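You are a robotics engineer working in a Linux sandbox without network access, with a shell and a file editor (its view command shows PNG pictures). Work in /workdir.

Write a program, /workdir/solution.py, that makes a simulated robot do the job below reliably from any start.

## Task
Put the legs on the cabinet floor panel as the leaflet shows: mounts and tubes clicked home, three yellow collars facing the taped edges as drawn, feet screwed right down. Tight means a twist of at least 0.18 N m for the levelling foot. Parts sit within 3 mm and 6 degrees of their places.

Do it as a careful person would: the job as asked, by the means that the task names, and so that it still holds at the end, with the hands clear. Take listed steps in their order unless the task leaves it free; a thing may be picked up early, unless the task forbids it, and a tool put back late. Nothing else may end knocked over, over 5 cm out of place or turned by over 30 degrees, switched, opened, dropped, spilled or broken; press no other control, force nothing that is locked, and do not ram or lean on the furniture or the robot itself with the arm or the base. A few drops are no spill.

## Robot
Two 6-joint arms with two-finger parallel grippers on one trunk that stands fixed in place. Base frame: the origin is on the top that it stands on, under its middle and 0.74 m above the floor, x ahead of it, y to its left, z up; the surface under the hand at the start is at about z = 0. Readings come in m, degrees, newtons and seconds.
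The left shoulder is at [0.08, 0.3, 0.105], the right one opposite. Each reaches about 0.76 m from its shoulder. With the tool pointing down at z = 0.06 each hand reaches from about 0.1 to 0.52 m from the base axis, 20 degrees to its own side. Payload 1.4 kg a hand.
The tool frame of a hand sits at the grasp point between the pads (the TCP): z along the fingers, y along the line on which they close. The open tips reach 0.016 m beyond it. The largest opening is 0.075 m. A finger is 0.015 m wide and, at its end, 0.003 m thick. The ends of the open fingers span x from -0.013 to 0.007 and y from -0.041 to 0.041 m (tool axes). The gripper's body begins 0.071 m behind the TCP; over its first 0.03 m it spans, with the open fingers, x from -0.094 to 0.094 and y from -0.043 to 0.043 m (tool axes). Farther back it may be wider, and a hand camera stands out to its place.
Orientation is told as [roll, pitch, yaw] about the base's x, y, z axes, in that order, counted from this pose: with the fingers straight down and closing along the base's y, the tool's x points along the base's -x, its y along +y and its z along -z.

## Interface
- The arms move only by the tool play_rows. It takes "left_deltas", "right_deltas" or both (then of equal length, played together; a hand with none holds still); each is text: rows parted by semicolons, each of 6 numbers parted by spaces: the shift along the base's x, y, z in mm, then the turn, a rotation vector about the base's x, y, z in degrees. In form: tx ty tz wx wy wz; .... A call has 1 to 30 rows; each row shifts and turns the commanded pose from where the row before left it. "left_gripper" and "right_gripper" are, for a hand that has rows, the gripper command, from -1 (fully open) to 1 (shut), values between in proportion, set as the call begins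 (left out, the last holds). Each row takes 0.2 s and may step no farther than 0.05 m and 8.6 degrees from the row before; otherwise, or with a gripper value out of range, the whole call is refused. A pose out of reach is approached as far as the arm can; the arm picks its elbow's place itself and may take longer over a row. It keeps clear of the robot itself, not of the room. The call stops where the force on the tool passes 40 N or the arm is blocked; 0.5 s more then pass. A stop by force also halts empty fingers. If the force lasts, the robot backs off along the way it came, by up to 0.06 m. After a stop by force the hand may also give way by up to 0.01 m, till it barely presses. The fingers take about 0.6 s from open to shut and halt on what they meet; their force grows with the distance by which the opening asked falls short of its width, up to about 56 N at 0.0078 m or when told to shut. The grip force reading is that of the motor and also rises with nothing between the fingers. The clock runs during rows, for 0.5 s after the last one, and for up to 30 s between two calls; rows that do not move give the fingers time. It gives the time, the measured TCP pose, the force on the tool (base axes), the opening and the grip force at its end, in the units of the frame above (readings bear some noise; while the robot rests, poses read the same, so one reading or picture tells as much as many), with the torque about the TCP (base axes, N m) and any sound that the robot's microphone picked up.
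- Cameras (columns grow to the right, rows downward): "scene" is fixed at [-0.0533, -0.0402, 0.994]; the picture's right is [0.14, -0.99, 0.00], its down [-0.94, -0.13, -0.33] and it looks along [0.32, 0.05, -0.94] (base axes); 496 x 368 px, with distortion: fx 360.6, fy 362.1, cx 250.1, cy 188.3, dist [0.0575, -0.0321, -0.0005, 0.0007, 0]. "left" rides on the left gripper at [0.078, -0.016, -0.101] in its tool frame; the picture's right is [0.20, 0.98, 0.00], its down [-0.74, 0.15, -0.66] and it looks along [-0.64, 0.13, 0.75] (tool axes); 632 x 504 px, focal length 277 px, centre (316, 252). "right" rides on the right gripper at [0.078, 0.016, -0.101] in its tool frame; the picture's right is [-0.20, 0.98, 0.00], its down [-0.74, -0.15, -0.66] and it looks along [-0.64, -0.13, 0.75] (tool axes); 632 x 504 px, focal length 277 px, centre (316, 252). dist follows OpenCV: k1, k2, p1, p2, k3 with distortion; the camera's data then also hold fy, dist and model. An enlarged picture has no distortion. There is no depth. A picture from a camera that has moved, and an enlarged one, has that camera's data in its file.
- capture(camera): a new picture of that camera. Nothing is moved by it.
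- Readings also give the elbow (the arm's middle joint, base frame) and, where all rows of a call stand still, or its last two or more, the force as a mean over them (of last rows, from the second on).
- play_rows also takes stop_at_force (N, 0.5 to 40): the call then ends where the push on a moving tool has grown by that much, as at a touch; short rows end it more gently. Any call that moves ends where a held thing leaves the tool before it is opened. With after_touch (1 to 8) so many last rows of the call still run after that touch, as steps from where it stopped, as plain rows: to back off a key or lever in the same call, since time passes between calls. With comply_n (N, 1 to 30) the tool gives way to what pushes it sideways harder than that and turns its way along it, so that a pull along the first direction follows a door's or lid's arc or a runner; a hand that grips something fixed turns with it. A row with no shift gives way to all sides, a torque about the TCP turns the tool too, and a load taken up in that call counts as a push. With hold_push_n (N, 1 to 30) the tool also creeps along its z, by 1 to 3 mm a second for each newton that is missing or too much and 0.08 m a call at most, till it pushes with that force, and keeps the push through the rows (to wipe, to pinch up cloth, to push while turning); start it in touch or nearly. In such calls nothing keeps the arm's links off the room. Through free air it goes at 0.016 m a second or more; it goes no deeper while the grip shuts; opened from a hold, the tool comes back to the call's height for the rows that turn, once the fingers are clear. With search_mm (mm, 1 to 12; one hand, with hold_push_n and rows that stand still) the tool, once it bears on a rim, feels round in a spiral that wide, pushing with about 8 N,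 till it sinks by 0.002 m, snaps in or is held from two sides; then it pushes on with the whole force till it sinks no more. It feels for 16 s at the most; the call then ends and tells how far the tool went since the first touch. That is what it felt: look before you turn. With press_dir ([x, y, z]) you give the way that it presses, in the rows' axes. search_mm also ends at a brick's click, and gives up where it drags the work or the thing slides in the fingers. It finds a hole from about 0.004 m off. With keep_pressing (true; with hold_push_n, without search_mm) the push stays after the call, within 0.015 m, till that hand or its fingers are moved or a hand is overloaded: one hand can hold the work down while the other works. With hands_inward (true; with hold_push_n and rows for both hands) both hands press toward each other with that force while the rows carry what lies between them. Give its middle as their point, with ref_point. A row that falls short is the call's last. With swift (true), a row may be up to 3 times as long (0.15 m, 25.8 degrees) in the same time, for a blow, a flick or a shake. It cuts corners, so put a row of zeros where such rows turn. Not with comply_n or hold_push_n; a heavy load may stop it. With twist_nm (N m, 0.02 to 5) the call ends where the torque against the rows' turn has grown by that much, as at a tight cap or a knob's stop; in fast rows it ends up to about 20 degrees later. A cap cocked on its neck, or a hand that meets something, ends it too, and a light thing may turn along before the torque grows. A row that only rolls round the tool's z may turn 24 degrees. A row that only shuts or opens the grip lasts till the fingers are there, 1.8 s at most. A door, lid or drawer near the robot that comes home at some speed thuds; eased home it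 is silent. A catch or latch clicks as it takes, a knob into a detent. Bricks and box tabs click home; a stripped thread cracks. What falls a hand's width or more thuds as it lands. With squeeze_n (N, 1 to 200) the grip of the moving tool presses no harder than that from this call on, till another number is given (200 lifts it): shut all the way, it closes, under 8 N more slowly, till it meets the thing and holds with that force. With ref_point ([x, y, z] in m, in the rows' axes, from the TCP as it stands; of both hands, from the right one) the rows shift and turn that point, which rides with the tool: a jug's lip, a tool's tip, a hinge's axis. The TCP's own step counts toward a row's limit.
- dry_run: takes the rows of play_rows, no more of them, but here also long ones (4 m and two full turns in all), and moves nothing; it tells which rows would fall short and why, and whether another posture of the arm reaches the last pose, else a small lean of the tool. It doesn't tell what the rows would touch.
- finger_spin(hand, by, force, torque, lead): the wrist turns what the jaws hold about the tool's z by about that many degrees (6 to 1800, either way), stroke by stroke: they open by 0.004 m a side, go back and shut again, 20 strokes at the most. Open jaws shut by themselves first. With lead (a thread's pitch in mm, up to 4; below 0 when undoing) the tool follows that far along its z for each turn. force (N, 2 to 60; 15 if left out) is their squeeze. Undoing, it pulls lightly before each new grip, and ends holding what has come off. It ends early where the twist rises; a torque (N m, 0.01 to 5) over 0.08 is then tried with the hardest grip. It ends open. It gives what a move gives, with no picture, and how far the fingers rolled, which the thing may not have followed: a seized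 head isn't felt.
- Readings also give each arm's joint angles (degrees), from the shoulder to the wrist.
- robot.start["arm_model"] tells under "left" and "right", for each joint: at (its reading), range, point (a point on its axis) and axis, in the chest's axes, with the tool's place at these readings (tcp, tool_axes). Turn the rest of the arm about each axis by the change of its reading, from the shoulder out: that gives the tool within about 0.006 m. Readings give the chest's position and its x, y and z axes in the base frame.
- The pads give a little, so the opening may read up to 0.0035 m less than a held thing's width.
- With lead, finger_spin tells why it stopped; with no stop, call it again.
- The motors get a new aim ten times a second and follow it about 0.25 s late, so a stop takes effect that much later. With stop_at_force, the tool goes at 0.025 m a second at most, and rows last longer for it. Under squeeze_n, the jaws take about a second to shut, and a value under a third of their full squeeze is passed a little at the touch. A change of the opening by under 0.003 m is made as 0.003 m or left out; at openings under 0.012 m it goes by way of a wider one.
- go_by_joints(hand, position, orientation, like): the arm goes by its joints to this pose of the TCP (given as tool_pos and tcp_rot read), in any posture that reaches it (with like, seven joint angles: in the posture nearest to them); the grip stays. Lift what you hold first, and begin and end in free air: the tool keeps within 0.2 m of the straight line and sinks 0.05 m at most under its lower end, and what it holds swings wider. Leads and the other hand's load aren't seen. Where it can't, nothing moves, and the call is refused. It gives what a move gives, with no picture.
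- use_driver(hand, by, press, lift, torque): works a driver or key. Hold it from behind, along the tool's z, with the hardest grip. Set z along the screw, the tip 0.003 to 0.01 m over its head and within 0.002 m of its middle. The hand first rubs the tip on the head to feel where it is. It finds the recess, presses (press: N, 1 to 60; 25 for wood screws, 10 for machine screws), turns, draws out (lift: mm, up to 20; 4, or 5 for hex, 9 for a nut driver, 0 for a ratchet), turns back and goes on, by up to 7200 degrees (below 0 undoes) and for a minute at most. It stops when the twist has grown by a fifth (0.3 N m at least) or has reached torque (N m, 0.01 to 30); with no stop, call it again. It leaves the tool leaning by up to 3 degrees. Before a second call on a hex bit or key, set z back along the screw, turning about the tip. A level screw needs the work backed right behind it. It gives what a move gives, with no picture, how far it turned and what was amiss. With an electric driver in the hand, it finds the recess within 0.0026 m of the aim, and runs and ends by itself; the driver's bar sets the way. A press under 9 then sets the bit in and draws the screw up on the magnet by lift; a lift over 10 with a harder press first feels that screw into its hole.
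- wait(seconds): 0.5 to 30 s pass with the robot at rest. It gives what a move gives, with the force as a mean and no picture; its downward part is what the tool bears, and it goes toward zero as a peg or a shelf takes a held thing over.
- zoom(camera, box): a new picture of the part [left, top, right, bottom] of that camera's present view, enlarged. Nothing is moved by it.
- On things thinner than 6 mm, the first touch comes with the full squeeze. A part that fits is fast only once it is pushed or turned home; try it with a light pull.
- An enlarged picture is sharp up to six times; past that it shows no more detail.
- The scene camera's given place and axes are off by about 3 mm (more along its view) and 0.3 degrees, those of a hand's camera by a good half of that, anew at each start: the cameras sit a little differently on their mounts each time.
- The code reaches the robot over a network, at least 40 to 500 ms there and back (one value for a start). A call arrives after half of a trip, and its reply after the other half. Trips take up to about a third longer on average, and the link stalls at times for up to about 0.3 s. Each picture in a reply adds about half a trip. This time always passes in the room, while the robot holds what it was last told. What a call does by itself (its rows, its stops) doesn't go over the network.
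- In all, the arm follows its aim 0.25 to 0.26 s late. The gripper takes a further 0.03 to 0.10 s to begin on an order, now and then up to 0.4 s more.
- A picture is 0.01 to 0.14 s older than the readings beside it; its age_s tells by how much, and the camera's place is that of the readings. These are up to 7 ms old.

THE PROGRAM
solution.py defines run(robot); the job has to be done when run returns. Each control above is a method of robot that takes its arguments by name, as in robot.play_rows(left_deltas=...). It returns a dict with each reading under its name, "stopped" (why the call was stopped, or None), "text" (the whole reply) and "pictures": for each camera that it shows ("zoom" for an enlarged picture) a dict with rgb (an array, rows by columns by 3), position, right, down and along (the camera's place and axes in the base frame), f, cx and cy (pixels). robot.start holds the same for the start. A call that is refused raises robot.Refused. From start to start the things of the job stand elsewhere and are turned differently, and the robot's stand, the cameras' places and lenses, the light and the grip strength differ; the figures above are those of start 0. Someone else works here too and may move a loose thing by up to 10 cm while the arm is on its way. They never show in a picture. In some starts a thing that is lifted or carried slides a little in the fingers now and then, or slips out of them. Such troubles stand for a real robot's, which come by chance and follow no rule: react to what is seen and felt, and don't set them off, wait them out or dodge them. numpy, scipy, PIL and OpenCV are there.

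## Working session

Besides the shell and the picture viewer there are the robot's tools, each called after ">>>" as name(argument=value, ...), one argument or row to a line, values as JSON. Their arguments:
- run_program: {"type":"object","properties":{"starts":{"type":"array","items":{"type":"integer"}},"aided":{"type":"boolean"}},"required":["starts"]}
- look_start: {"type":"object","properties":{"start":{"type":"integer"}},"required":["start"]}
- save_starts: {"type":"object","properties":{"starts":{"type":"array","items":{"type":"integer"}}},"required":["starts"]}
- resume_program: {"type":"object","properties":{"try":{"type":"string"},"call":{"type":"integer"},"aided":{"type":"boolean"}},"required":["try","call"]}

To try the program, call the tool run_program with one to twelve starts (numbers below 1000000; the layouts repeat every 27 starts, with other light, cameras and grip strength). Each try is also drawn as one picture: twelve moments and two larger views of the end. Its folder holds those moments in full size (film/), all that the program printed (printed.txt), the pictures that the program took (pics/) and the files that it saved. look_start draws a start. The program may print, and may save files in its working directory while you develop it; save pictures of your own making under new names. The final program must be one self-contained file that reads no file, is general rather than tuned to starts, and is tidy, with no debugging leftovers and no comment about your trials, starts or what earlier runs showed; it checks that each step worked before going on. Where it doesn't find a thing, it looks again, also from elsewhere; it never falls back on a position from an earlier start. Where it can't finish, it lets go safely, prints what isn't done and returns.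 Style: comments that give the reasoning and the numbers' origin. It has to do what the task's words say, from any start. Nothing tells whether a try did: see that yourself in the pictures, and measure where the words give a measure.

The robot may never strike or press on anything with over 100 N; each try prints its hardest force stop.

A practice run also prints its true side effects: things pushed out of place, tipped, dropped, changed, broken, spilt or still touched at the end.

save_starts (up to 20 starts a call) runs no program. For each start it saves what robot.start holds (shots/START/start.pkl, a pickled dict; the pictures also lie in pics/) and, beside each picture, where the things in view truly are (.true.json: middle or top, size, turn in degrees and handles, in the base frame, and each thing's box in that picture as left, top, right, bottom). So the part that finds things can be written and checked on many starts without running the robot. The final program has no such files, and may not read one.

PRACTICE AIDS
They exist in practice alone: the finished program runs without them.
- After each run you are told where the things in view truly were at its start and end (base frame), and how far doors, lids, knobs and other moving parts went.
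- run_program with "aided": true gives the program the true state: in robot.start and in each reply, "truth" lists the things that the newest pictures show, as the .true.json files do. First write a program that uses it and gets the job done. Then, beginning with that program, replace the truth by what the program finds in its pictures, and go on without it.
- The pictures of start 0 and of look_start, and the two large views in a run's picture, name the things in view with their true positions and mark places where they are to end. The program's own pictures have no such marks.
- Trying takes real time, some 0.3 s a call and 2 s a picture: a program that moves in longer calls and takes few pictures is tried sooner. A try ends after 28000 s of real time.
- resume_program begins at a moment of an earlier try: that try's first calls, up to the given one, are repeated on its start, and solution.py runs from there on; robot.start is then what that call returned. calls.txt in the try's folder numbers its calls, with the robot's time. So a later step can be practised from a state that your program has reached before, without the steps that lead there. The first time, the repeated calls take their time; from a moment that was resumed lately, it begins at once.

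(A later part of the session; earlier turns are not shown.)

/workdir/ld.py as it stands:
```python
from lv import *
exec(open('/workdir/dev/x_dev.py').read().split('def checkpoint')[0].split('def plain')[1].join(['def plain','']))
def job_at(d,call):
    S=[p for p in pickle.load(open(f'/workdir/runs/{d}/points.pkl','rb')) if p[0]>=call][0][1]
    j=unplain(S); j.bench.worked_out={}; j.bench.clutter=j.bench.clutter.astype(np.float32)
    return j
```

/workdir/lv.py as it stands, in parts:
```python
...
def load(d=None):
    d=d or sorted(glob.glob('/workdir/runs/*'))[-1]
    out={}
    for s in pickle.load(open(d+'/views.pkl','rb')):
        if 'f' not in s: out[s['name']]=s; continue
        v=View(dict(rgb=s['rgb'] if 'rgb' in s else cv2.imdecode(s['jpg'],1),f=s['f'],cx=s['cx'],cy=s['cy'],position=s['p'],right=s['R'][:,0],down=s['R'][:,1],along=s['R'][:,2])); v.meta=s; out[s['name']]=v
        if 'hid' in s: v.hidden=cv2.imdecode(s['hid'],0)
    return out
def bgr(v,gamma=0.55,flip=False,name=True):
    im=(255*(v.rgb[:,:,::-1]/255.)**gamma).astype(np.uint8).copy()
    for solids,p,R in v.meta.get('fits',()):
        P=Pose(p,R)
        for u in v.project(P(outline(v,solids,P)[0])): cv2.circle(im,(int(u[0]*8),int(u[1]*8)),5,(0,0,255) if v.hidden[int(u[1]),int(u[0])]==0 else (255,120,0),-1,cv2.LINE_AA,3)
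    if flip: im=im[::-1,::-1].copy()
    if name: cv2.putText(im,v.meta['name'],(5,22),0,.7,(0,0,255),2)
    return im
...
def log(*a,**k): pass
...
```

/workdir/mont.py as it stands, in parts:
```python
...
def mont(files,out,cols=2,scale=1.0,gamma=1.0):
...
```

>>> run_program(
  starts=[139,140,141,145,146,148,149,150,151,152,142,144],
)

```text
start 139: the program ran to its end; ended at 1751 s after 1117 calls; force stops 0; side effects: none; picture: runs/060_start139/film.png
truly, at the start (base frame, m): cabinet floor panel middle [0.358, 0.057, 0.009], turned -92.0 degrees; plinth collar middle [0.398, 0.238, 0.012], turned -86.0 degrees; plinth collar middle [0.368, 0.332, 0.012], turned -118.0 degrees; plinth collar middle [0.469, 0.322, 0.012], turned -10.0 degrees; leg mount middle [0.148, 0.173, 0.018], turned -97.0 degrees; leg tube middle [0.374, -0.155, 0.052], turned -99.0 degrees; levelling foot middle [0.209, -0.153, 0.021], turned -118.0 degrees; leg mount middle [0.182, 0.263, 0.018], turned -110.0 degrees; leg tube middle [0.387, -0.243, 0.052], turned -75.0 degrees; levelling foot middle [0.115, -0.162, 0.021], turned -56.0 degrees; leg mount middle [0.291, 0.253, 0.018], turned -82.0 degrees; leg tube middle [0.47, -0.137, 0.052], turned -124.0 degrees; levelling foot middle [0.295, -0.133, 0.021], turned -80.0 degrees; leg mount middle [0.25, 0.353, 0.018], turned -80.0 degrees; leg tube middle [0.519, -0.218, 0.052], turned -112.0 degrees; levelling foot middle [0.25, -0.244, 0.021], turned -94.0 degrees
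truly, at the end (base frame, m): cabinet floor panel middle [0.358, 0.057, 0.009], turned -92.0 degrees; plinth collar middle [0.268, 0.153, 0.096], turned -93.0 degrees; plinth collar middle [0.443, -0.044, 0.096], turned -2.0 degrees; plinth collar middle [0.259, -0.031, 0.097], turned -95.0 degrees; leg mount middle [0.451, 0.146, 0.027], turned -92.0 degrees; leg tube middle [0.451, 0.146, 0.074], turned -44.0 degrees; levelling foot middle [0.275, 0.152, 0.121], turned -79.0 degrees; leg mount middle [0.275, 0.152, 0.027], turned -92.0 degrees; leg tube middle [0.268, -0.032, 0.074], turned -31.0 degrees; levelling foot middle [0.268, -0.032, 0.121], turned -53.0 degrees; leg mount middle [0.268, -0.032, 0.027], turned -93.0 degrees; leg tube middle [0.275, 0.152, 0.074], turned -71.0 degrees; levelling foot middle [0.451, 0.146, 0.121], turned -68.0 degrees; leg mount middle [0.444, -0.038, 0.027], turned 178.0 degrees; leg tube middle [0.444, -0.038, 0.074], turned -87.0 degrees; levelling foot middle [0.444, -0.038, 0.121], turned -54.0 degrees
Looking again: a mount isn't where it was.
Done: four legs are clicked home, with their collars and tight feet.

start 140: the program ran to its end; ended at 2013 s after 1154 calls; force stops 0; side effects: none; picture: runs/060_start140/film.png
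truly, at the start (base frame, m): cabinet floor panel middle [0.328, 0.134, 0.009], turned -87.0 degrees; plinth collar middle [0.396, 0.338, 0.012], turned -83.0 degrees; plinth collar middle [0.404, 0.451, 0.012], turned -116.0 degrees; plinth collar middle [0.486, 0.338, 0.012], turned -31.0 degrees; leg mount middle [0.179, 0.347, 0.018], turned -104.0 degrees; leg tube middle [0.389, -0.049, 0.052], turned -94.0 degrees; levelling foot middle [0.13, -0.02, 0.021], turned -111.0 degrees; leg mount middle [0.229, 0.444, 0.018], turned -99.0 degrees; leg tube middle [0.389, -0.128, 0.052], turned -87.0 degrees; levelling foot middle [0.209, -0.168, 0.021], turned -94.0 degrees; leg mount middle [0.287, 0.355, 0.018], turned -100.0 degrees; leg tube middle [0.459, -0.062, 0.052], turned -90.0 degrees; levelling foot middle [0.291, -0.055, 0.021], turned -86.0 degrees; leg mount middle [0.321, 0.448, 0.018], turned -88.0 degrees; leg tube middle [0.454, -0.126, 0.052], turned -102.0 degrees; levelling foot middle [0.288, -0.137, 0.021], turned -83.0 degrees
truly, at the end (base frame, m): cabinet floor panel middle [0.328, 0.134, 0.009], turned -87.0 degrees; plinth collar middle [0.239, 0.037, 0.096], turned -87.0 degrees; plinth collar middle [0.422, 0.04, 0.096], turned 2.0 degrees; plinth collar middle [0.23, 0.222, 0.096], turned -87.0 degrees; leg mount middle [0.237, 0.222, 0.027], turned -177.0 degrees; leg tube middle [0.237, 0.222, 0.074], turned -62.0 degrees; levelling foot middle [0.237, 0.222, 0.121], turned -67.0 degrees; leg mount middle [0.412, 0.231, 0.027], turned -87.0 degrees; leg tube middle [0.246, 0.038, 0.074], turned -77.0 degrees; levelling foot middle [0.422, 0.047, 0.121], turned -63.0 degrees; leg mount middle [0.246, 0.038, 0.027], turned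 -177.0 degrees; leg tube middle [0.422, 0.047, 0.074], turned -96.0 degrees; levelling foot middle [0.246, 0.038, 0.121], turned -110.0 degrees; leg mount middle [0.422, 0.047, 0.027], turned -178.0 degrees; leg tube middle [0.412, 0.231, 0.074], turned 90.0 degrees; levelling foot middle [0.412, 0.231, 0.121], turned -18.0 degrees
Looking again: a mount isn't where it was.
Looking again: stopped in row 7 (right hand): the held thing left the tool; the commanded pose is now the measured one.
Done: four legs are clicked home, with their collars and tight feet.

start 141: the program ran to its end; ended at 1833 s after 1097 calls; force stops 0; side effects: none; picture: runs/060_start141/film.png
truly, at the start (base frame, m): cabinet floor panel middle [0.304, 0.038, 0.009], turned -94.0 degrees; plinth collar middle [0.421, 0.222, 0.012], turned -88.0 degrees; plinth collar middle [0.352, 0.355, 0.012], turned -91.0 degrees; plinth collar middle [0.484, 0.212, 0.012], turned 1.0 degrees; leg mount middle [0.156, 0.236, 0.018], turned -93.0 degrees; leg tube middle [0.397, -0.156, 0.052], turned -86.0 degrees; levelling foot middle [0.189, -0.153, 0.021], turned -82.0 degrees; leg mount middle [0.163, 0.331, 0.018], turned -94.0 degrees; leg tube middle [0.392, -0.234, 0.052], turned -85.0 degrees; levelling foot middle [0.229, -0.271, 0.021], turned -101.0 degrees; leg mount middle [0.282, 0.242, 0.018], turned -112.0 degrees; leg tube middle [0.492, -0.144, 0.052], turned -92.0 degrees; levelling foot middle [0.298, -0.153, 0.021], turned -92.0 degrees; leg mount middle [0.248, 0.328, 0.018], turned -88.0 degrees; leg tube middle [0.499, -0.221, 0.052], turned -84.0 degrees; levelling foot middle [0.316, -0.255, 0.021], turned -61.0 degrees
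truly, at the end (base frame, m): cabinet floor panel middle [0.304, 0.038, 0.009], turned -94.0 degrees; plinth collar middle [0.218, 0.137, 0.096], turned -94.0 degrees; plinth collar middle [0.385, -0.067, 0.096], turned -4.0 degrees; plinth collar middle [0.203, -0.047, 0.096], turned -95.0 degrees; leg mount middle [0.21, -0.047, 0.027], turned 174.0 degrees; leg tube middle [0.4, 0.123, 0.074], turned -4.0 degrees; levelling foot middle [0.224, 0.136, 0.121], turned -64.0 degrees; leg mount middle [0.224, 0.136, 0.027], turned 175.0 degrees; leg tube middle [0.21, -0.047, 0.074], turned -43.0 degrees; levelling foot middle [0.386, -0.061, 0.121], turned -135.0 degrees; leg mount middle [0.4, 0.123, 0.027], turned -94.0 degrees; leg tube middle [0.224, 0.136, 0.074], turned -45.0 degrees; levelling foot middle [0.4, 0.123, 0.121], turned -31.0 degrees; leg mount middle [0.386, -0.061, 0.027], turned 175.0 degrees; leg tube middle [0.386, -0.061, 0.074], turned -55.0 degrees; levelling foot middle [0.21, -0.047, 0.121], turned -77.0 degrees
Looking again: a mount isn't where it was.
Done: four legs are clicked home, with their collars and tight feet.

start 145: the program ran to its end; ended at 1927 s after 1161 calls; force stops 0; side effects: none; picture: runs/060_start145/film.png
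truly, at the start (base frame, m): cabinet floor panel middle [0.336, 0.05, 0.009], turned -95.0 degrees; plinth collar middle [0.418, 0.248, 0.012], turned -93.0 degrees; plinth collar middle [0.42, 0.323, 0.012], turned -128.0 degrees; plinth collar middle [0.492, 0.264, 0.012], turned -4.0 degrees; leg mount middle [0.173, 0.256, 0.018], turned -93.0 degrees; leg tube middle [0.383, -0.158, 0.052], turned -99.0 degrees; levelling foot middle [0.11, -0.122, 0.021], turned -73.0 degrees; leg mount middle [0.158, 0.337, 0.018], turned -91.0 degrees; leg tube middle [0.376, -0.249, 0.053], turned -90.0 degrees; levelling foot middle [0.205, -0.179, 0.021], turned -77.0 degrees; leg mount middle [0.292, 0.251, 0.018], turned -96.0 degrees; leg tube middle [0.495, -0.144, 0.052], turned -75.0 degrees; levelling foot middle [0.291, -0.151, 0.021], turned -97.0 degrees; leg mount middle [0.281, 0.333, 0.018], turned -101.0 degrees; leg tube middle [0.491, -0.236, 0.052], turned -68.0 degrees; levelling foot middle [0.257, -0.262, 0.021], turned -90.0 degrees
truly, at the end (base frame, m): cabinet floor panel middle [0.336, 0.051, 0.009], turned -95.0 degrees; plinth collar middle [0.234, -0.031, 0.096], turned -96.0 degrees; plinth collar middle [0.251, 0.151, 0.096], turned -96.0 degrees; plinth collar middle [0.415, -0.056, 0.096], turned -5.0 degrees; leg mount middle [0.241, -0.032, 0.027], turned 175.0 degrees; leg tube middle [0.433, 0.135, 0.074], turned -17.0 degrees; levelling foot middle [0.258, 0.151, 0.121], turned -21.0 degrees; leg mount middle [0.416, -0.049, 0.027], turned 175.0 degrees; leg tube middle [0.241, -0.032, 0.074], turned -44.0 degrees; levelling foot middle [0.433, 0.135, 0.121], turned -33.0 degrees; leg mount middle [0.258, 0.151, 0.027],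 turned -95.0 degrees; leg tube middle [0.258, 0.151, 0.074], turned -25.0 degrees; levelling foot middle [0.241, -0.032, 0.121], turned -69.0 degrees; leg mount middle [0.433, 0.135, 0.027], turned -96.0 degrees; leg tube middle [0.416, -0.049, 0.074], turned -46.0 degrees; levelling foot middle [0.416, -0.049, 0.121], turned -43.0 degrees
Done: four legs are clicked home, with their collars and tight feet.

start 146: the program ran to its end; ended at 1728 s after 1081 calls; force stops 0; side effects: none; picture: runs/060_start146/film.png
truly, at the start (base frame, m): cabinet floor panel middle [0.288, 0.131, 0.009], turned -90.0 degrees; plinth collar middle [0.391, 0.344, 0.012], turned -68.0 degrees; plinth collar middle [0.479, 0.439, 0.012], turned -132.0 degrees; plinth collar middle [0.488, 0.32, 0.012], turned -17.0 degrees; leg mount middle [0.168, 0.323, 0.018], turned -83.0 degrees; leg tube middle [0.381, -0.041, 0.052], turned -98.0 degrees; levelling foot middle [0.084, 0.054, 0.021], turned -86.0 degrees; leg mount middle [0.202, 0.435, 0.018], turned -119.0 degrees; leg tube middle [0.38, -0.109, 0.052], turned -108.0 degrees; levelling foot middle [0.165, -0.108, 0.021], turned -63.0 degrees; leg mount middle [0.304, 0.321, 0.018], turned -63.0 degrees; leg tube middle [0.474, 0.011, 0.052], turned -115.0 degrees; levelling foot middle [0.279, -0.052, 0.021], turned -86.0 degrees; leg mount middle [0.325, 0.43, 0.018], turned -82.0 degrees; leg tube middle [0.473, -0.151, 0.052], turned -81.0 degrees; levelling foot middle [0.261, -0.134, 0.021], turned -104.0 degrees
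truly, at the end (base frame, m): cabinet floor panel middle [0.288, 0.132, 0.009], turned -90.0 degrees; plinth collar middle [0.194, 0.04, 0.096], turned -90.0 degrees; plinth collar middle [0.191, 0.225, 0.096], turned -91.0 degrees; plinth collar middle [0.377, 0.034, 0.096], turned 3.0 degrees; leg mount middle [0.2, 0.224, 0.027], turned -91.0 degrees; leg tube middle [0.2, 0.224, 0.074], turned -58.0 degrees; levelling foot middle [0.377, 0.04, 0.121], turned 17.0 degrees; leg mount middle [0.377, 0.04, 0.027], turned 90.0 degrees; leg tube middle [0.201, 0.04, 0.074], turned -94.0 degrees; levelling foot middle [0.377, 0.224, 0.121], turned 2.0 degrees; leg mount middle [0.377, 0.224, 0.027], turned -90.0 degrees; leg tube middle [0.377, 0.224, 0.074], turned -66.0 degrees; levelling foot middle [0.201, 0.04, 0.121], turned -62.0 degrees; leg mount middle [0.201, 0.04, 0.027], turned -180.0 degrees; leg tube middle [0.377, 0.04, 0.074], turned -45.0 degrees; levelling foot middle [0.2, 0.224, 0.121], turned -67.0 degrees
Done: four legs are clicked home, with their collars and tight feet.

start 148: the program ran to its end; ended at 1861 s after 1059 calls; force stops 0; side effects: none; picture: runs/060_start148/film.png
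truly, at the start (base frame, m): cabinet floor panel middle [0.282, 0.062, 0.009], turned -90.0 degrees; plinth collar middle [0.469, 0.144, 0.012], turned -69.0 degrees; plinth collar middle [0.462, 0.335, 0.012], turned -71.0 degrees; plinth collar middle [0.56, 0.249, 0.012], turned 16.0 degrees; leg mount middle [0.094, 0.154, 0.018], turned -75.0 degrees; leg tube middle [0.381, -0.147, 0.052], turned -71.0 degrees; levelling foot middle [0.138, -0.14, 0.021], turned -78.0 degrees; leg mount middle [0.155, 0.301, 0.018], turned -87.0 degrees; leg tube middle [0.39, -0.258, 0.052], turned -92.0 degrees; levelling foot middle [0.228, -0.228, 0.021], turned -59.0 degrees; leg mount middle [0.3, 0.251, 0.018], turned -91.0 degrees; leg tube middle [0.459, -0.143, 0.052], turned -62.0 degrees; levelling foot middle [0.308, -0.134, 0.021], turned -87.0 degrees; leg mount middle [0.261, 0.346, 0.018], turned -101.0 degrees; leg tube middle [0.498, -0.215, 0.052], turned -74.0 degrees; levelling foot middle [0.311, -0.241, 0.021], turned -86.0 degrees
truly, at the end (base frame, m): cabinet floor panel middle [0.281, 0.063, 0.009], turned -90.0 degrees; plinth collar middle [0.188, 0.154, 0.096], turned -90.0 degrees; plinth collar middle [0.188, -0.03, 0.096], turned -89.0 degrees; plinth collar middle [0.371, -0.036, 0.096], turned 1.0 degrees; leg mount middle [0.195, -0.03, 0.027], turned -90.0 degrees; leg tube middle [0.37, 0.155, 0.074], turned -80.0 degrees; levelling foot middle [0.194, 0.154, 0.121], turned -88.0 degrees; leg mount middle [0.194, 0.154, 0.027], turned -90.0 degrees; leg tube middle [0.195, -0.03, 0.074], turned -36.0 degrees; levelling foot middle [0.371, -0.029, 0.121], turned -18.0 degrees; leg mount middle [0.371, -0.029, 0.027], turned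 -90.0 degrees; leg tube middle [0.371, -0.029, 0.074], turned -47.0 degrees; levelling foot middle [0.37, 0.155, 0.121], turned -44.0 degrees; leg mount middle [0.37, 0.155, 0.027], turned -90.0 degrees; leg tube middle [0.194, 0.154, 0.074], turned -12.0 degrees; levelling foot middle [0.195, -0.03, 0.121], turned -87.0 degrees
Looking again: stopped in row 5 (left hand): the held thing left the tool; the commanded pose is now the measured one.
Done: four legs are clicked home, with their collars and tight feet.

start 149: the program ran to its end; ended at 1694 s after 1100 calls; force stops 0; side effects: none; picture: runs/060_start149/film.png
truly, at the start (base frame, m): cabinet floor panel middle [0.356, 0.054, 0.009], turned -93.0 degrees; plinth collar middle [0.419, 0.237, 0.012], turned -57.0 degrees; plinth collar middle [0.4, 0.355, 0.012], turned -84.0 degrees; plinth collar middle [0.497, 0.241, 0.012], turned -1.0 degrees; leg mount middle [0.151, 0.188, 0.018], turned -73.0 degrees; leg tube middle [0.372, -0.145, 0.052], turned -89.0 degrees; levelling foot middle [0.092, -0.094, 0.021], turned -71.0 degrees; leg mount middle [0.165, 0.286, 0.018], turned -80.0 degrees; leg tube middle [0.382, -0.24, 0.052], turned -98.0 degrees; levelling foot middle [0.201, -0.225, 0.021], turned -55.0 degrees; leg mount middle [0.263, 0.247, 0.018], turned -82.0 degrees; leg tube middle [0.432, -0.129, 0.052], turned -96.0 degrees; levelling foot middle [0.306, -0.147, 0.021], turned -95.0 degrees; leg mount middle [0.312, 0.352, 0.018], turned -78.0 degrees; leg tube middle [0.465, -0.246, 0.052], turned -67.0 degrees; levelling foot middle [0.306, -0.237, 0.021], turned -98.0 degrees
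truly, at the end (base frame, m): cabinet floor panel middle [0.356, 0.054, 0.009], turned -93.0 degrees; plinth collar middle [0.258, -0.034, 0.096], turned -92.0 degrees; plinth collar middle [0.44, -0.048, 0.096], turned -2.0 degrees; plinth collar middle [0.267, 0.151, 0.096], turned -93.0 degrees; leg mount middle [0.449, 0.142, 0.027], turned -93.0 degrees; leg tube middle [0.449, 0.142, 0.074], turned -41.0 degrees; levelling foot middle [0.273, 0.15, 0.121], turned -16.0 degrees; leg mount middle [0.273, 0.15, 0.027], turned -93.0 degrees; leg tube middle [0.265, -0.034, 0.074], turned -63.0 degrees; levelling foot middle [0.265, -0.034, 0.121], turned -4.0 degrees; leg mount middle [0.265, -0.034, 0.027], turned 178.0 degrees; leg tube middle [0.44, -0.042, 0.074], turned -82.0 degrees; levelling foot middle [0.449, 0.142, 0.121], turned -87.0 degrees; leg mount middle [0.44, -0.042, 0.027], turned 87.0 degrees; leg tube middle [0.273, 0.15, 0.074], turned -7.0 degrees; levelling foot middle [0.44, -0.042, 0.121], turned -63.0 degrees
Done: four legs are clicked home, with their collars and tight feet.

start 150: the program ran to its end; ended at 1888 s after 1113 calls; force stops 0; side effects: none; picture: runs/060_start150/film.png
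truly, at the start (base frame, m): cabinet floor panel middle [0.336, 0.147, 0.009], turned -86.0 degrees; plinth collar middle [0.423, 0.35, 0.012], turned -86.0 degrees; plinth collar middle [0.386, 0.446, 0.012], turned -78.0 degrees; plinth collar middle [0.488, 0.335, 0.012], turned 8.0 degrees; leg mount middle [0.142, 0.216, 0.018], turned -110.0 degrees; leg tube middle [0.383, -0.043, 0.052], turned -93.0 degrees; levelling foot middle [0.176, -0.04, 0.021], turned -90.0 degrees; leg mount middle [0.198, 0.343, 0.018], turned -101.0 degrees; leg tube middle [0.382, -0.162, 0.052], turned -98.0 degrees; levelling foot middle [0.192, -0.17, 0.021], turned -73.0 degrees; leg mount middle [0.305, 0.336, 0.018], turned -83.0 degrees; leg tube middle [0.481, -0.034, 0.052], turned -82.0 degrees; levelling foot middle [0.264, -0.052, 0.021], turned -106.0 degrees; leg mount middle [0.263, 0.441, 0.018], turned -77.0 degrees; leg tube middle [0.489, -0.146, 0.052], turned -98.0 degrees; levelling foot middle [0.285, -0.156, 0.021], turned -79.0 degrees
truly, at the end (base frame, m): cabinet floor panel middle [0.336, 0.147, 0.009], turned -86.0 degrees; plinth collar middle [0.249, 0.051, 0.096], turned -87.0 degrees; plinth collar middle [0.432, 0.055, 0.096], turned 4.0 degrees; plinth collar middle [0.236, 0.233, 0.096], turned -87.0 degrees; leg mount middle [0.419, 0.245, 0.027], turned -86.0 degrees; leg tube middle [0.243, 0.234, 0.074], turned -69.0 degrees; levelling foot middle [0.419, 0.245, 0.121], turned -15.0 degrees; leg mount middle [0.243, 0.234, 0.027], turned -176.0 degrees; leg tube middle [0.431, 0.062, 0.074], turned -77.0 degrees; levelling foot middle [0.243, 0.234, 0.121], turned -23.0 degrees; leg mount middle [0.255, 0.05, 0.027], turned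 -177.0 degrees; leg tube middle [0.419, 0.245, 0.074], turned -51.0 degrees; levelling foot middle [0.255, 0.05, 0.121], turned -115.0 degrees; leg mount middle [0.431, 0.062, 0.027], turned -176.0 degrees; leg tube middle [0.255, 0.05, 0.074], turned -56.0 degrees; levelling foot middle [0.431, 0.062, 0.121], turned -53.0 degrees
Looking again: a collar isn't where it was.
Done: four legs are clicked home, with their collars and tight feet.

start 151: the program ran to its end; ended at 1833 s after 1100 calls; force stops 0; side effects: none; picture: runs/060_start151/film.png
truly, at the start (base frame, m): cabinet floor panel middle [0.273, 0.045, 0.009], turned -95.0 degrees; plinth collar middle [0.469, 0.148, 0.012], turned -102.0 degrees; plinth collar middle [0.38, 0.241, 0.012], turned -93.0 degrees; plinth collar middle [0.517, 0.271, 0.012], turned -6.0 degrees; leg mount middle [0.19, 0.255, 0.018], turned -91.0 degrees; leg tube middle [0.499, -0.041, 0.052], turned -113.0 degrees; levelling foot middle [0.227, -0.152, 0.021], turned -90.0 degrees; leg mount middle [0.162, 0.344, 0.018], turned -93.0 degrees; leg tube middle [0.382, -0.216, 0.052], turned -83.0 degrees; levelling foot middle [0.229, -0.273, 0.021], turned -92.0 degrees; leg mount middle [0.291, 0.248, 0.018], turned -77.0 degrees; leg tube middle [0.478, -0.146, 0.052], turned -93.0 degrees; levelling foot middle [0.325, -0.144, 0.021], turned -98.0 degrees; leg mount middle [0.248, 0.347, 0.018], turned -67.0 degrees; leg tube middle [0.464, -0.253, 0.052], turned -126.0 degrees; levelling foot middle [0.306, -0.25, 0.021], turned -73.0 degrees
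truly, at the end (base frame, m): cabinet floor panel middle [0.273, 0.045, 0.009], turned -95.0 degrees; plinth collar middle [0.188, 0.145, 0.096], turned -95.0 degrees; plinth collar middle [0.172, -0.039, 0.096], turned -94.0 degrees; plinth collar middle [0.353, -0.06, 0.096], turned -6.0 degrees; leg mount middle [0.178, -0.039, 0.027], turned 176.0 degrees; leg tube middle [0.369, 0.129, 0.074], turned -100.0 degrees; levelling foot middle [0.369, 0.129, 0.121], turned -75.0 degrees; leg mount middle [0.194, 0.144, 0.027], turned -94.0 degrees; leg tube middle [0.178, -0.039, 0.074], turned -34.0 degrees; levelling foot middle [0.354, -0.054, 0.121], turned -118.0 degrees; leg mount middle [0.369, 0.129, 0.027], turned -95.0 degrees; leg tube middle [0.354, -0.054, 0.074], turned -73.0 degrees; levelling foot middle [0.194, 0.144, 0.121], turned -92.0 degrees; leg mount middle [0.354, -0.054, 0.027], turned 175.0 degrees; leg tube middle [0.194, 0.144, 0.074], turned -56.0 degrees; levelling foot middle [0.178, -0.039, 0.121], turned -77.0 degrees
Looking again: a mount isn't where it was.
Done: four legs are clicked home, with their collars and tight feet.

start 152: the program ran to its end; ended at 1564 s after 994 calls; force stops 0; side effects: none; picture: runs/060_start152/film.png
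truly, at the start (base frame, m): cabinet floor panel middle [0.355, 0.054, 0.009], turned -90.0 degrees; plinth collar middle [0.411, 0.243, 0.012], turned -75.0 degrees; plinth collar middle [0.449, 0.34, 0.012], turned -115.0 degrees; plinth collar middle [0.486, 0.247, 0.012], turned 7.0 degrees; leg mount middle [0.085, 0.149, 0.018], turned -50.0 degrees; leg tube middle [0.372, -0.132, 0.052], turned -103.0 degrees; levelling foot middle [0.161, -0.026, 0.021], turned -105.0 degrees; leg mount middle [0.193, 0.259, 0.018], turned -92.0 degrees; leg tube middle [0.389, -0.209, 0.052], turned -118.0 degrees; levelling foot middle [0.207, -0.133, 0.021], turned -91.0 degrees; leg mount middle [0.315, 0.24, 0.018], turned -92.0 degrees; leg tube middle [0.482, -0.155, 0.052], turned -68.0 degrees; levelling foot middle [0.285, -0.132, 0.021], turned -92.0 degrees; leg mount middle [0.325, 0.349, 0.018], turned -93.0 degrees; leg tube middle [0.493, -0.24, 0.052], turned -78.0 degrees; levelling foot middle [0.271, -0.214, 0.021], turned -98.0 degrees
truly, at the end (base frame, m): cabinet floor panel middle [0.354, 0.054, 0.009], turned -91.0 degrees; plinth collar middle [0.259, -0.036, 0.096], turned -90.0 degrees; plinth collar middle [0.261, 0.148, 0.096], turned -92.0 degrees; plinth collar middle [0.441, -0.046, 0.096], turned 0.0 degrees; leg mount middle [0.267, 0.148, 0.027], turned -1.0 degrees; leg tube middle [0.444, 0.146, 0.074], turned -79.0 degrees; levelling foot middle [0.267, 0.148, 0.121], turned -6.0 degrees; leg mount middle [0.266, -0.037, 0.027], turned 179.0 degrees; leg tube middle [0.266, -0.037, 0.074], turned -84.0 degrees; levelling foot middle [0.442, -0.038, 0.121], turned -89.0 degrees; leg mount middle [0.444, 0.146, 0.027], turned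 -91.0 degrees; leg tube middle [0.442, -0.038, 0.074], turned -59.0 degrees; levelling foot middle [0.444, 0.146, 0.121], turned -70.0 degrees; leg mount middle [0.442, -0.038, 0.027], turned 89.0 degrees; leg tube middle [0.267, 0.148, 0.074], turned -19.0 degrees; levelling foot middle [0.266, -0.037, 0.121], turned -81.0 degrees
Done: four legs are clicked home, with their collars and tight feet.

start 142: the program ran to its end; ended at 2108 s after 1068 calls; force stops 0; side effects: none; picture: runs/060_start142/film.png
truly, at the start (base frame, m): cabinet floor panel middle [0.292, 0.152, 0.009], turned -88.0 degrees; plinth collar middle [0.374, 0.333, 0.012], turned -89.0 degrees; plinth collar middle [0.458, 0.426, 0.012], turned -86.0 degrees; plinth collar middle [0.499, 0.355, 0.012], turned 23.0 degrees; leg mount middle [0.202, 0.34, 0.018], turned -72.0 degrees; leg tube middle [0.476, 0.053, 0.052], turned -86.0 degrees; levelling foot middle [0.104, 0.009, 0.021], turned -88.0 degrees; leg mount middle [0.177, 0.439, 0.018], turned -94.0 degrees; leg tube middle [0.396, -0.117, 0.052], turned -86.0 degrees; levelling foot middle [0.106, -0.088, 0.021], turned -67.0 degrees; leg mount middle [0.3, 0.335, 0.018], turned -95.0 degrees; leg tube middle [0.474, -0.032, 0.052], turned -71.0 degrees; levelling foot middle [0.252, -0.048, 0.021], turned -98.0 degrees; leg mount middle [0.277, 0.449, 0.018], turned -87.0 degrees; leg tube middle [0.485, -0.147, 0.052], turned -101.0 degrees; levelling foot middle [0.307, -0.155, 0.021], turned -95.0 degrees
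truly, at the end (base frame, m): cabinet floor panel middle [0.292, 0.152, 0.009], turned -88.0 degrees; plinth collar middle [0.202, 0.057, 0.096], turned -88.0 degrees; plinth collar middle [0.195, 0.24, 0.096], turned -88.0 degrees; plinth collar middle [0.384, 0.057, 0.096], turned 3.0 degrees; leg mount middle [0.202, 0.241, 0.027], turned -88.0 degrees; leg tube middle [0.202, 0.241, 0.074], turned -64.0 degrees; levelling foot middle [0.378, 0.247, 0.121], turned -42.0 degrees; leg mount middle [0.208, 0.057, 0.027], turned 92.0 degrees; leg tube middle [0.208, 0.057, 0.074], turned -47.0 degrees; levelling foot middle [0.202, 0.241, 0.121], turned 1.0 degrees; leg mount middle [0.378, 0.247, 0.027], turned -88.0 degrees; leg tube middle [0.378, 0.247, 0.074], turned -50.0 degrees; levelling foot middle [0.208, 0.057, 0.121], turned -110.0 degrees; leg mount middle [0.384, 0.063, 0.027], turned -178.0 degrees; leg tube middle [0.384, 0.063, 0.074], turned -71.0 degrees; levelling foot middle [0.384, 0.063, 0.121], turned -69.0 degrees
Looking again: a collar isn't where it was.
Done: four legs are clicked home, with their collars and tight feet.

start 144: the program ran to its end; ended at 1785 s after 1090 calls; force stops 0; side effects: none; picture: runs/060_start144/film.png
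truly, at the start (base frame, m): cabinet floor panel middle [0.365, 0.04, 0.009], turned -85.0 degrees; plinth collar middle [0.424, 0.236, 0.012], turned -78.0 degrees; plinth collar middle [0.468, 0.324, 0.012], turned -104.0 degrees; plinth collar middle [0.49, 0.253, 0.012], turned 0.0 degrees; leg mount middle [0.127, 0.145, 0.018], turned -105.0 degrees; leg tube middle [0.385, -0.159, 0.052], turned -89.0 degrees; levelling foot middle [0.126, -0.141, 0.021], turned -94.0 degrees; leg mount middle [0.208, 0.307, 0.018], turned -127.0 degrees; leg tube middle [0.394, -0.246, 0.052], turned -102.0 degrees; levelling foot middle [0.171, -0.234, 0.021], turned -74.0 degrees; leg mount middle [0.329, 0.243, 0.018], turned -88.0 degrees; leg tube middle [0.465, -0.144, 0.052], turned -86.0 degrees; levelling foot middle [0.302, -0.147, 0.021], turned -90.0 degrees; leg mount middle [0.306, 0.35, 0.018], turned -94.0 degrees; leg tube middle [0.486, -0.219, 0.052], turned -69.0 degrees; levelling foot middle [0.284, -0.231, 0.021], turned -91.0 degrees
truly, at the end (base frame, m): cabinet floor panel middle [0.365, 0.04, 0.009], turned -85.0 degrees; plinth collar middle [0.264, 0.124, 0.096], turned -85.0 degrees; plinth collar middle [0.279, -0.059, 0.096], turned -85.0 degrees; plinth collar middle [0.462, -0.051, 0.096], turned 5.0 degrees; leg mount middle [0.461, -0.044, 0.027], turned -175.0 degrees; leg tube middle [0.446, 0.139, 0.074], turned 18.0 degrees; levelling foot middle [0.271, 0.125, 0.121], turned -19.0 degrees; leg mount middle [0.446, 0.139, 0.027], turned -175.0 degrees; leg tube middle [0.286, -0.059, 0.074], turned -63.0 degrees; levelling foot middle [0.286, -0.059, 0.121], turned -24.0 degrees; leg mount middle [0.271, 0.125, 0.027],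 turned -85.0 degrees; leg tube middle [0.461, -0.044, 0.074], turned -71.0 degrees; levelling foot middle [0.446, 0.139, 0.121], turned -70.0 degrees; leg mount middle [0.286, -0.059, 0.027], turned 95.0 degrees; leg tube middle [0.271, 0.125, 0.074], turned -23.0 degrees; levelling foot middle [0.461, -0.044, 0.121], turned -58.0 degrees
Done: four legs are clicked home, with their collars and tight feet.
```

```bash
cd /workdir; python3 t60.py 060; grep -n "MOVE collar\|MOVE foot\|stance\|   collar" runs/060_start139/log.txt runs/060_start146/log.txt runs/058_start110/log.txt runs/058_start115/log.txt | cut -c6-130
```

```text
060_start139 0   x  0.5 z -0.6 ty -0.2 tx -0.1 | F x  0.6 z -0.7 ty -0.3 tx  0.3
060_start139 2   x -1.5 z -0.7 ty -1.5 tx -0.9 | F x -1.5 z -0.3 ty -1.7 tx -0.9 | F x -1.3 z -0.9 ty -1.8 tx -1.1 | F x -1.8 z  0.4 ty -1.8 tx -0.3 | F x -1.7 z -0.2 ty -1.7 tx -0.9 | F x -1.4 z -0.9 ty -1.7 tx -1.0 | F x -1.8 z  0.1 ty -1.8 tx -0.5
060_start139 3   x  0.5 z -0.9 ty -0.4 tx -0.5 | F x  0.4 z -0.6 ty -0.3 tx -0.5 | F x  0.4 z -0.4 ty -0.5 tx -0.4
060_start140 0   x  0.1 z -0.5 ty  0.6 tx -0.3 | F x  0.5 z -0.1 ty  0.6 tx -0.4
060_start140 2   x  0.0 z  0.1 ty  0.0 tx  0.2 | F x  0.3 z -0.2 ty -0.5 tx  0.4 | F x  0.3 z -0.1 ty -0.5 tx  0.1
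060_start140 3   x -0.1 z -0.2 ty -0.3 tx  0.5 | F x  0.1 z -0.0 ty -0.1 tx  0.4 | F x  0.3 z -0.4 ty -0.3 tx  0.4
060_start141 0   x  0.7 z -0.8 ty -0.1 tx -0.2 | F x  0.7 z -0.9 ty -0.0 tx -0.3
060_start141 2   x -0.1 z -0.7 ty  0.1 tx  0.2 | F x -0.0 z -0.7 ty -0.0 tx  0.5 | F x -0.1 z -0.5 ty -0.0 tx  0.4
060_start141 3   x  0.3 z -0.6 ty -0.2 tx  0.1 | F x  0.1 z -0.1 ty -0.3 tx  0.0 | F x  0.2 z -0.2 ty -0.3 tx -0.1
060_start142 0   x -0.4 z -0.2 ty  0.6 tx -0.6 | F x  1.1 z -0.7 ty  0.5 tx -0.8 | F x  1.2 z -1.1 ty  0.2 tx -0.7
060_start142 2   x  0.1 z  0.2 ty  0.1 tx -0.0 | F x  0.7 z -0.5 ty -0.4 tx -0.1 | F x  0.8 z -0.8 ty -0.4 tx -0.3
060_start142 3   x -0.1 z -0.8 ty -0.4 tx  0.8 | F x  0.0 z -0.5 ty -0.3 tx  0.6 | F x -0.1 z -0.4 ty -0.2 tx  0.5
060_start144 0   x  0.2 z -0.7 ty  0.6 tx  0.3 | F x  0.2 z -0.7 ty  0.3 tx  0.5 | F x  0.2 z -0.7 ty  0.4 tx  0.1
060_start144 2   x  0.2 z -0.6 ty  0.1 tx -0.0 | F x  0.3 z -0.5 ty -0.0 tx  0.0 | F x  0.2 z -0.5 ty -0.0 tx  0.1
060_start144 3   x  0.8 z -1.4 ty -0.6 tx -1.5 | F x  0.6 z -1.2 ty -0.5 tx -1.6 | F x  0.6 z -1.1 ty -0.6 tx -1.4
060_start145 0   x -0.2 z -0.5 ty  0.3 tx -0.3 | F x -0.2 z -0.3 ty  0.2 tx -0.3
060_start145 2   x -0.0 z -0.6 ty  0.3 tx  0.1 | F x  0.2 z -0.5 ty -0.0 tx  0.3 | F x  0.2 z -0.4 ty -0.1 tx  0.4
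060_start145 3   x -0.2 z -0.6 ty -0.2 tx -0.7 | F x  0.1 z -0.3 ty -0.3 tx -1.0 | F x  0.2 z -0.6 ty -0.5 tx -0.9
060_start146 0   x  0.9 z -0.9 ty  0.2 tx -0.2 |   x  0.8 z -0.6 ty  0.1 tx -0.0 |   x  0.5 z -0.5 ty  0.2 tx -0.1 | F x  0.7 z -0.8 ty -0.1 tx -0.0 | F x  0.8 z -0.4 ty -0.2 tx -0.0 | F x  0.4 z -0.2 ty  0.2 tx -0.0
060_start146 2   x  0.0 z -0.2 ty -0.0 tx -0.2 | F x  0.4 z -0.6 ty -0.2 tx -0.4 | F x  0.3 z -0.5 ty -0.4 tx -0.2
060_start146 3   x -2.3 z -0.7 ty -2.0 tx  0.1 | F x -2.4 z -0.5 ty -2.5 tx  0.2 | F x -2.2 z -0.4 ty -2.5 tx  0.5
060_start148 0   x  0.6 z -0.8 ty  0.2 tx -1.0 | F x  0.7 z -1.0 ty  0.0 tx -0.8
060_start148 2   x  0.0 z -1.1 ty  0.0 tx  0.5 | F x  0.1 z -0.8 ty -0.1 tx  0.7 | F x  0.1 z -0.8 ty -0.2 tx  0.8
060_start148 3   x  0.8 z -1.8 ty -1.0 tx -1.8 | F x  0.7 z -1.1 ty -1.0 tx -1.9 | F x  0.7 z -1.0 ty -0.8 tx -1.7
060_start149 0   x  0.2 z -0.8 ty  0.6 tx -0.4 | F x  0.6 z -0.7 ty  0.4 tx -0.4
060_start149 2   x  0.4 z -1.1 ty -0.2 tx  0.7 | F x  0.3 z -0.7 ty -0.2 tx  0.7 | F x  0.3 z -0.6 ty -0.2 tx  0.6
060_start149 3   x  0.1 z -0.5 ty -0.3 tx  0.5 | F x  0.2 z -0.4 ty -0.4 tx  0.4 | F x  0.2 z -0.3 ty -0.2 tx  0.0
060_start150 0   x -0.1 z -0.3 ty  0.9 tx  0.1 | F x  0.4 z -0.7 ty  0.9 tx  0.1
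060_start150 2   x  0.6 z -0.7 ty -0.4 tx  0.1 | F x  0.6 z -0.6 ty -0.6 tx  0.1 | F x  0.7 z -0.9 ty -0.7 tx  0.2
060_start150 3   x  0.0 z -0.4 ty  0.1 tx  0.3 | F x -0.0 z -0.2 ty  0.1 tx  0.0 | F x -0.3 z  0.2 ty -0.1 tx  0.0
060_start151 0   x  0.8 z -0.8 ty  0.8 tx -1.2 | F x  1.1 z -1.0 ty  0.5 tx -1.4 | F x  1.1 z -1.2 ty  0.5 tx -1.4
060_start151 2   x  0.5 z -1.7 ty -0.2 tx  1.2 | F x  1.1 z -2.5 ty -1.0 tx  0.4 | F x  1.1 z -2.5 ty -1.0 tx -0.1
060_start151 3   x  0.6 z -2.1 ty -0.7 tx -1.7 | F x  0.6 z -1.4 ty -1.0 tx -2.0
060_start152 0   x -0.1 z -0.3 ty  0.7 tx  0.1 | F x  0.3 z -0.8 ty  0.8 tx -0.2
060_start152 2   x  0.7 z -1.2 ty -0.4 tx  0.5 | F x  0.5 z -0.9 ty -0.4 tx  0.7 | F x  0.6 z -0.9 ty -0.6 tx  0.7
060_start152 3   x  0.8 z -0.8 ty -0.2 tx -0.8 | F x  0.4 z -0.1 ty -0.3 tx -0.8 | F x  0.4 z -0.2 ty -0.3 tx -0.8
060_start139/log.txt:210:MOVE collar 3 left 0.5 [406.99 236.48  -0.2 ] lean 8 t 577.8 plans 0 (0, 0) goal [277.84 152.4   84.
060_start139/log.txt:219:MOVE collar 2 left 1.9 [471.21 328.33  -0.16] lean 20 t 619.3 plans 0 (0, 0) goal [271.41 -34.22  84
060_start139/log.txt:228:MOVE collar None left 5.1 [376.33 327.13  -1.69] lean 0 t 661.1 plans 0 (0, 0) goal [320.6   56.22  
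060_start139/log.txt:233:MOVE collar 0 right 1.6 [320.76  54.79  18.  ] lean 25 t 516.6 plans 0 (0, 0) goal [446.17 -39.07  8
060_start139/log.txt:244:   collar 0 -0.1 0.0
060_start139/log.txt:248:   collar 2 -1.7 0.0
060_start139/log.txt:252:   collar 3 -0.2 0.0
060_start139/log.txt:254:MOVE foot 3 left 0.4 [ 212.23 -157.11   -0.8 ] lean 15 t 772.3 plans 0 (0, 0) goal [275.91 149.56 10
060_start139/log.txt:263:   stance left 15 330 60 3.3
060_start139/log.txt:352:   collar 3 -0.4 0.0
060_start139/log.txt:354:MOVE foot 2 right 0.4 [ 118.23 -166.92   -1.07] lean 15 t 769.6 plans 0 (0, 0) goal [270.75 -34.54 1
060_start139/log.txt:363:   stance right 20 50 60 3.6
060_start139/log.txt:454:   collar 2 -2.4 0.0
060_start139/log.txt:456:MOVE foot 1 left 0.9 [ 298.44 -135.66   -0.99] lean 20 t 1014.9 plans 0 (0, 0) goal [452.04 144.4  1
060_start139/log.txt:466:   stance left 30 340 60 3.8
060_start139/log.txt:554:MOVE foot 0 right 1.1 [ 255.   -247.16   -0.83] lean 25 t 1249.4 plans 0 (0, 0) goal [447.31 -37.92 
060_start139/log.txt:565:   stance right 35 40 50 4.5
060_start139/log.txt:655:   collar 0 -0.2 0.0
060_start139/log.txt:663:   collar 2 -2.6 0.0
060_start139/log.txt:667:   collar 3 -0.3 0.0
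060_start146/log.txt:163:MOVE collar 2 left 0.4 [397.6  345.93  -0.44] lean 8 t 538.1 plans 0 (0, 0) goal [202.4   39.06  84.
060_start146/log.txt:172:MOVE collar 3 left 3.2 [485.28 435.4   -1.78] lean 0 t 583.8 plans 0 (0, 0) goal [200.98 220.82  84.
060_start146/log.txt:185:MOVE collar 0 left 3.9 [491.42 326.65  -0.84] lean 20 t 647.4 plans 0 (0, 0) goal [379.07  38.71  84
060_start146/log.txt:201:   collar 0 2.9 0.0
060_start146/log.txt:205:   collar 2 0.2 0.0
060_start146/log.txt:209:   collar 3 -0.0 0.0
060_start146/log.txt:211:MOVE foot 2 left 0.3 [280.78 -53.09  -0.46] lean 8 t 716.4 plans 0 (0, 0) goal [202.84  37.16 100.  
060_start146/log.txt:221:   stance left 15 300 60 3.3
060_start146/log.txt:308:   collar 2 0.3 0.0
060_start146/log.txt:310:MOVE foot 1 left 0.4 [ 166.51 -109.57   -0.07] lean 15 t 959.7 plans 0 (0, 0) goal [377.41 223.01 10
060_start146/log.txt:320:   stance left 20 350 60 3.5
060_start146/log.txt:406:MOVE foot 3 left 0.4 [ 263.29 -135.13   -0.05] lean 15 t 1187.5 plans 0 (0, 0) goal [201.94 224.36 1
060_start146/log.txt:419:   stance left 20 330 50 4.0
060_start146/log.txt:513:   collar 3 -0.5 0.0
060_start146/log.txt:515:MOVE foot 0 left 1.3 [85.07 51.92  0.08] lean 20 t 1437.5 plans 0 (0, 0) goal [378.54  37.9  100.  ]
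060_start146/log.txt:525:   stance left 30 320 60 3.8
060_start146/log.txt:617:   collar 0 2.5 0.0
060_start146/log.txt:621:   collar 2 0.3 0.0
060_start146/log.txt:625:   collar 3 -0.3 0.0
058_start110/log.txt:151:MOVE collar 3 left 1.1 [387.68 324.96   0.43] lean 8 t 466.2 plans 0 (0, 0) goal [218.78 221.21  84.
058_start110/log.txt:160:MOVE collar 2 left 4.2 [455.55 433.44  -1.68] lean 8 t 560.0 plans 0 (0, 0) goal [233.87  37.29  84.
058_start110/log.txt:169:MOVE collar 0 left 5.9 [467.69 334.86   0.71] lean 50 t 609.2 plans 0 (0, 0) goal [410.23  50.81  84
058_start110/log.txt:181:   collar 0 0.3 0.4
058_start110/log.txt:185:   collar 2 -1.0 0.0
058_start110/log.txt:189:   collar 3 0.3 0.0
058_start110/log.txt:191:MOVE foot 3 left 0.4 [188.36 -58.73  -0.51] lean 15 t 690.8 plans 0 (0, 0) goal [220.29 220.77 100. 
058_start110/log.txt:200:   stance left 20 330 50 3.8
058_start110/log.txt:293:   collar 3 1.0 0.0
058_start110/log.txt:295:MOVE foot 2 right 0.4 [289.09 -61.93  -0.93] lean 15 t 684.2 plans 0 (0, 0) goal [233.1   36.84 100.
058_start110/log.txt:305:   stance left 20 300 60 3.4
058_start110/log.txt:393:   collar 2 -1.1 0.0
058_start110/log.txt:395:MOVE foot 1 left 0.4 [ 88.07 -99.61   0.08] lean 15 t 1188.3 plans 0 (0, 0) goal [395.74 234.06 100.
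058_start110/log.txt:406:   stance left 25 350 60 3.7
058_start110/log.txt:496:MOVE foot 0 left 0.7 [ 248.4  -163.2    -0.86] lean 20 t 1441.3 plans 0 (0, 0) goal [409.63  53.99 1
058_start110/log.txt:507:   stance left 25 320 50 4.0
058_start110/log.txt:598:   collar 0 1.8 0.0
058_start110/log.txt:602:   collar 2 -0.9 0.0
058_start110/log.txt:606:   collar 3 0.0 0.0
058_start115/log.txt:183:MOVE collar 3 left 0.8 [465.04 425.86  -0.15] lean 15 t 599.4 plans 0 (0, 0) goal [201.08 241.86  84
058_start115/log.txt:192:MOVE collar 2 left 2.7 [381.79 332.83  -0.68] lean 0 t 645.3 plans 0 (0, 0) goal [207.61  57.58  84.
058_start115/log.txt:202:MOVE collar 0 left 5.5 [497.52 361.38  -1.93] lean 35 t 694.8 plans 0 (0, 0) goal [383.79  62.58  84
058_start115/log.txt:216:   collar 0 0.7 0.0
058_start115/log.txt:220:   collar 2 -0.3 0.1
058_start115/log.txt:224:   collar 3 -0.1 0.0
058_start115/log.txt:226:MOVE foot 3 left 0.4 [105.04 -87.12  -0.09] lean 15 t 776.5 plans 0 (0, 0) goal [202.35 241.79 100. 
058_start115/log.txt:235:   stance left 20 340 50 4.4
058_start115/log.txt:325:   collar 3 -0.9 0.0
058_start115/log.txt:327:MOVE foot 1 left 0.5 [252.24 -48.34   0.6 ] lean 15 t 1029.1 plans 0 (0, 0) goal [377.55 246.51 100.
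058_start115/log.txt:337:   stance left 20 350 60 3.4
058_start115/log.txt:422:MOVE foot 0 left 0.7 [ 306.98 -154.72   -0.36] lean 20 t 1283.2 plans 0 (0, 0) goal [383.09  64.73 1
058_start115/log.txt:432:   stance left 30 320 60 3.8
058_start115/log.txt:518:   collar 0 -1.7 0.0
058_start115/log.txt:520:MOVE foot 2 left 1.2 [103.79   9.92   0.32] lean 8 t 1542.9 plans 0 (0, 0) goal [208.03  57.33 100. 
058_start115/log.txt:529:   stance left 15 300 60 3.3
058_start115/log.txt:618:   collar 0 -1.9 0.0
058_start115/log.txt:622:   collar 2 0.1 0.0
058_start115/log.txt:626:   collar 3 -0.8 0.0
```

```bash
cd /workdir && sed -n 219,227p runs/060_start139/log.txt; sed -n 172,184p runs/060_start146/log.txt; cat > t61.py <<'E'
from ld import *
ims=[]
for d,a,b in (('060_start139',219,227),('060_start146',172,184)):
    L=open(f'runs/{d}/log.txt').read().split('\n'); c0=int(L[a-2].split()[1]); c1=int([l for l in L[a:] if l.startswith('@')][0].split()[1])
    V=load('runs/'+d)
    ims+=[bgr(v,flip=True) for n,v in V.items() if isinstance(v,View) and c0<int(re.match(r'\d+',n)[0])<=c1 and ('held' in n or 'panel' in n)]
    ims+=[bgr(v,flip=True) for n,v in V.items() if n.endswith('fitted') and len(v.meta['fits'][0][0])>10 and int(n[:-6])>c1][:5][(1 if '139' in d else 4):][:1]
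mont(ims,'v/a.png',3,.85)
E
python3 t61.py
```

```text
MOVE collar 2 left 1.9 [471.21 328.33  -0.16] lean 20 t 619.3 plans 0 (0, 0) goal [271.41 -34.22  84.  ] 0
   loose 0.95 0.29 [0.06 1.4  1.72] 0.1
   grip 0.0421 [-2.  -0.2  0. ] [-0.61 -0.47 -0.44]
   held 0.98 0.2 [-0.04 -0.24 -0.33] [ 0.32 -0.3   0.17] y -0.15
   panel 0.96 1.44 [-1.18 -0.29 -0.05] 0.19
   aim (0, 0) [-0.67  0.43 43.62]
   sunk 49 [-0.39  1.33 -0.9 ] [ 1.4 -1.2  2.6]
   home -1.0 [ 1.4 -1.2  2.6] 8
@ 445 cpu 96 real 1331
MOVE collar 3 left 3.2 [485.28 435.4   -1.78] lean 0 t 583.8 plans 0 (0, 0) goal [200.98 220.82  84.  ] 0
   loose 0.97 0.33 [-2.64  0.08  1.45] -0.3
   grip 0.0416 [-2.3 -0.4  0.8] [-0.28  0.08  1.22]
   held 0.98 0.22 [-0.54 -0.07 -0.56] [-0.36 -0.21  0.46] y -0.19
   panel 0.94 1.99 [ 0.88  0.72 -0.54] -0.16
   aim (0, 0) [ 1.19 -0.38 45.43]
   sunk 9 [ 1.12 -0.64 42.37] [ 0.9 -0.4  4.9]
   aim (1.5, 0) [ 0.8  -0.29 44.81]
   sunk 9 [ 1.45 -0.29 42.3 ] [0.8 0.1 5.6]
   aim (-1.5, 0) [-1.6  -0.57 45.43]
   sunk 54 [-2.85  0.02 -0.04] [ 1.2 -1.8  9.1]
   home -0.6 [ 1.2 -1.8  9.1] 8
@ 434 cpu 76 real 1305
```

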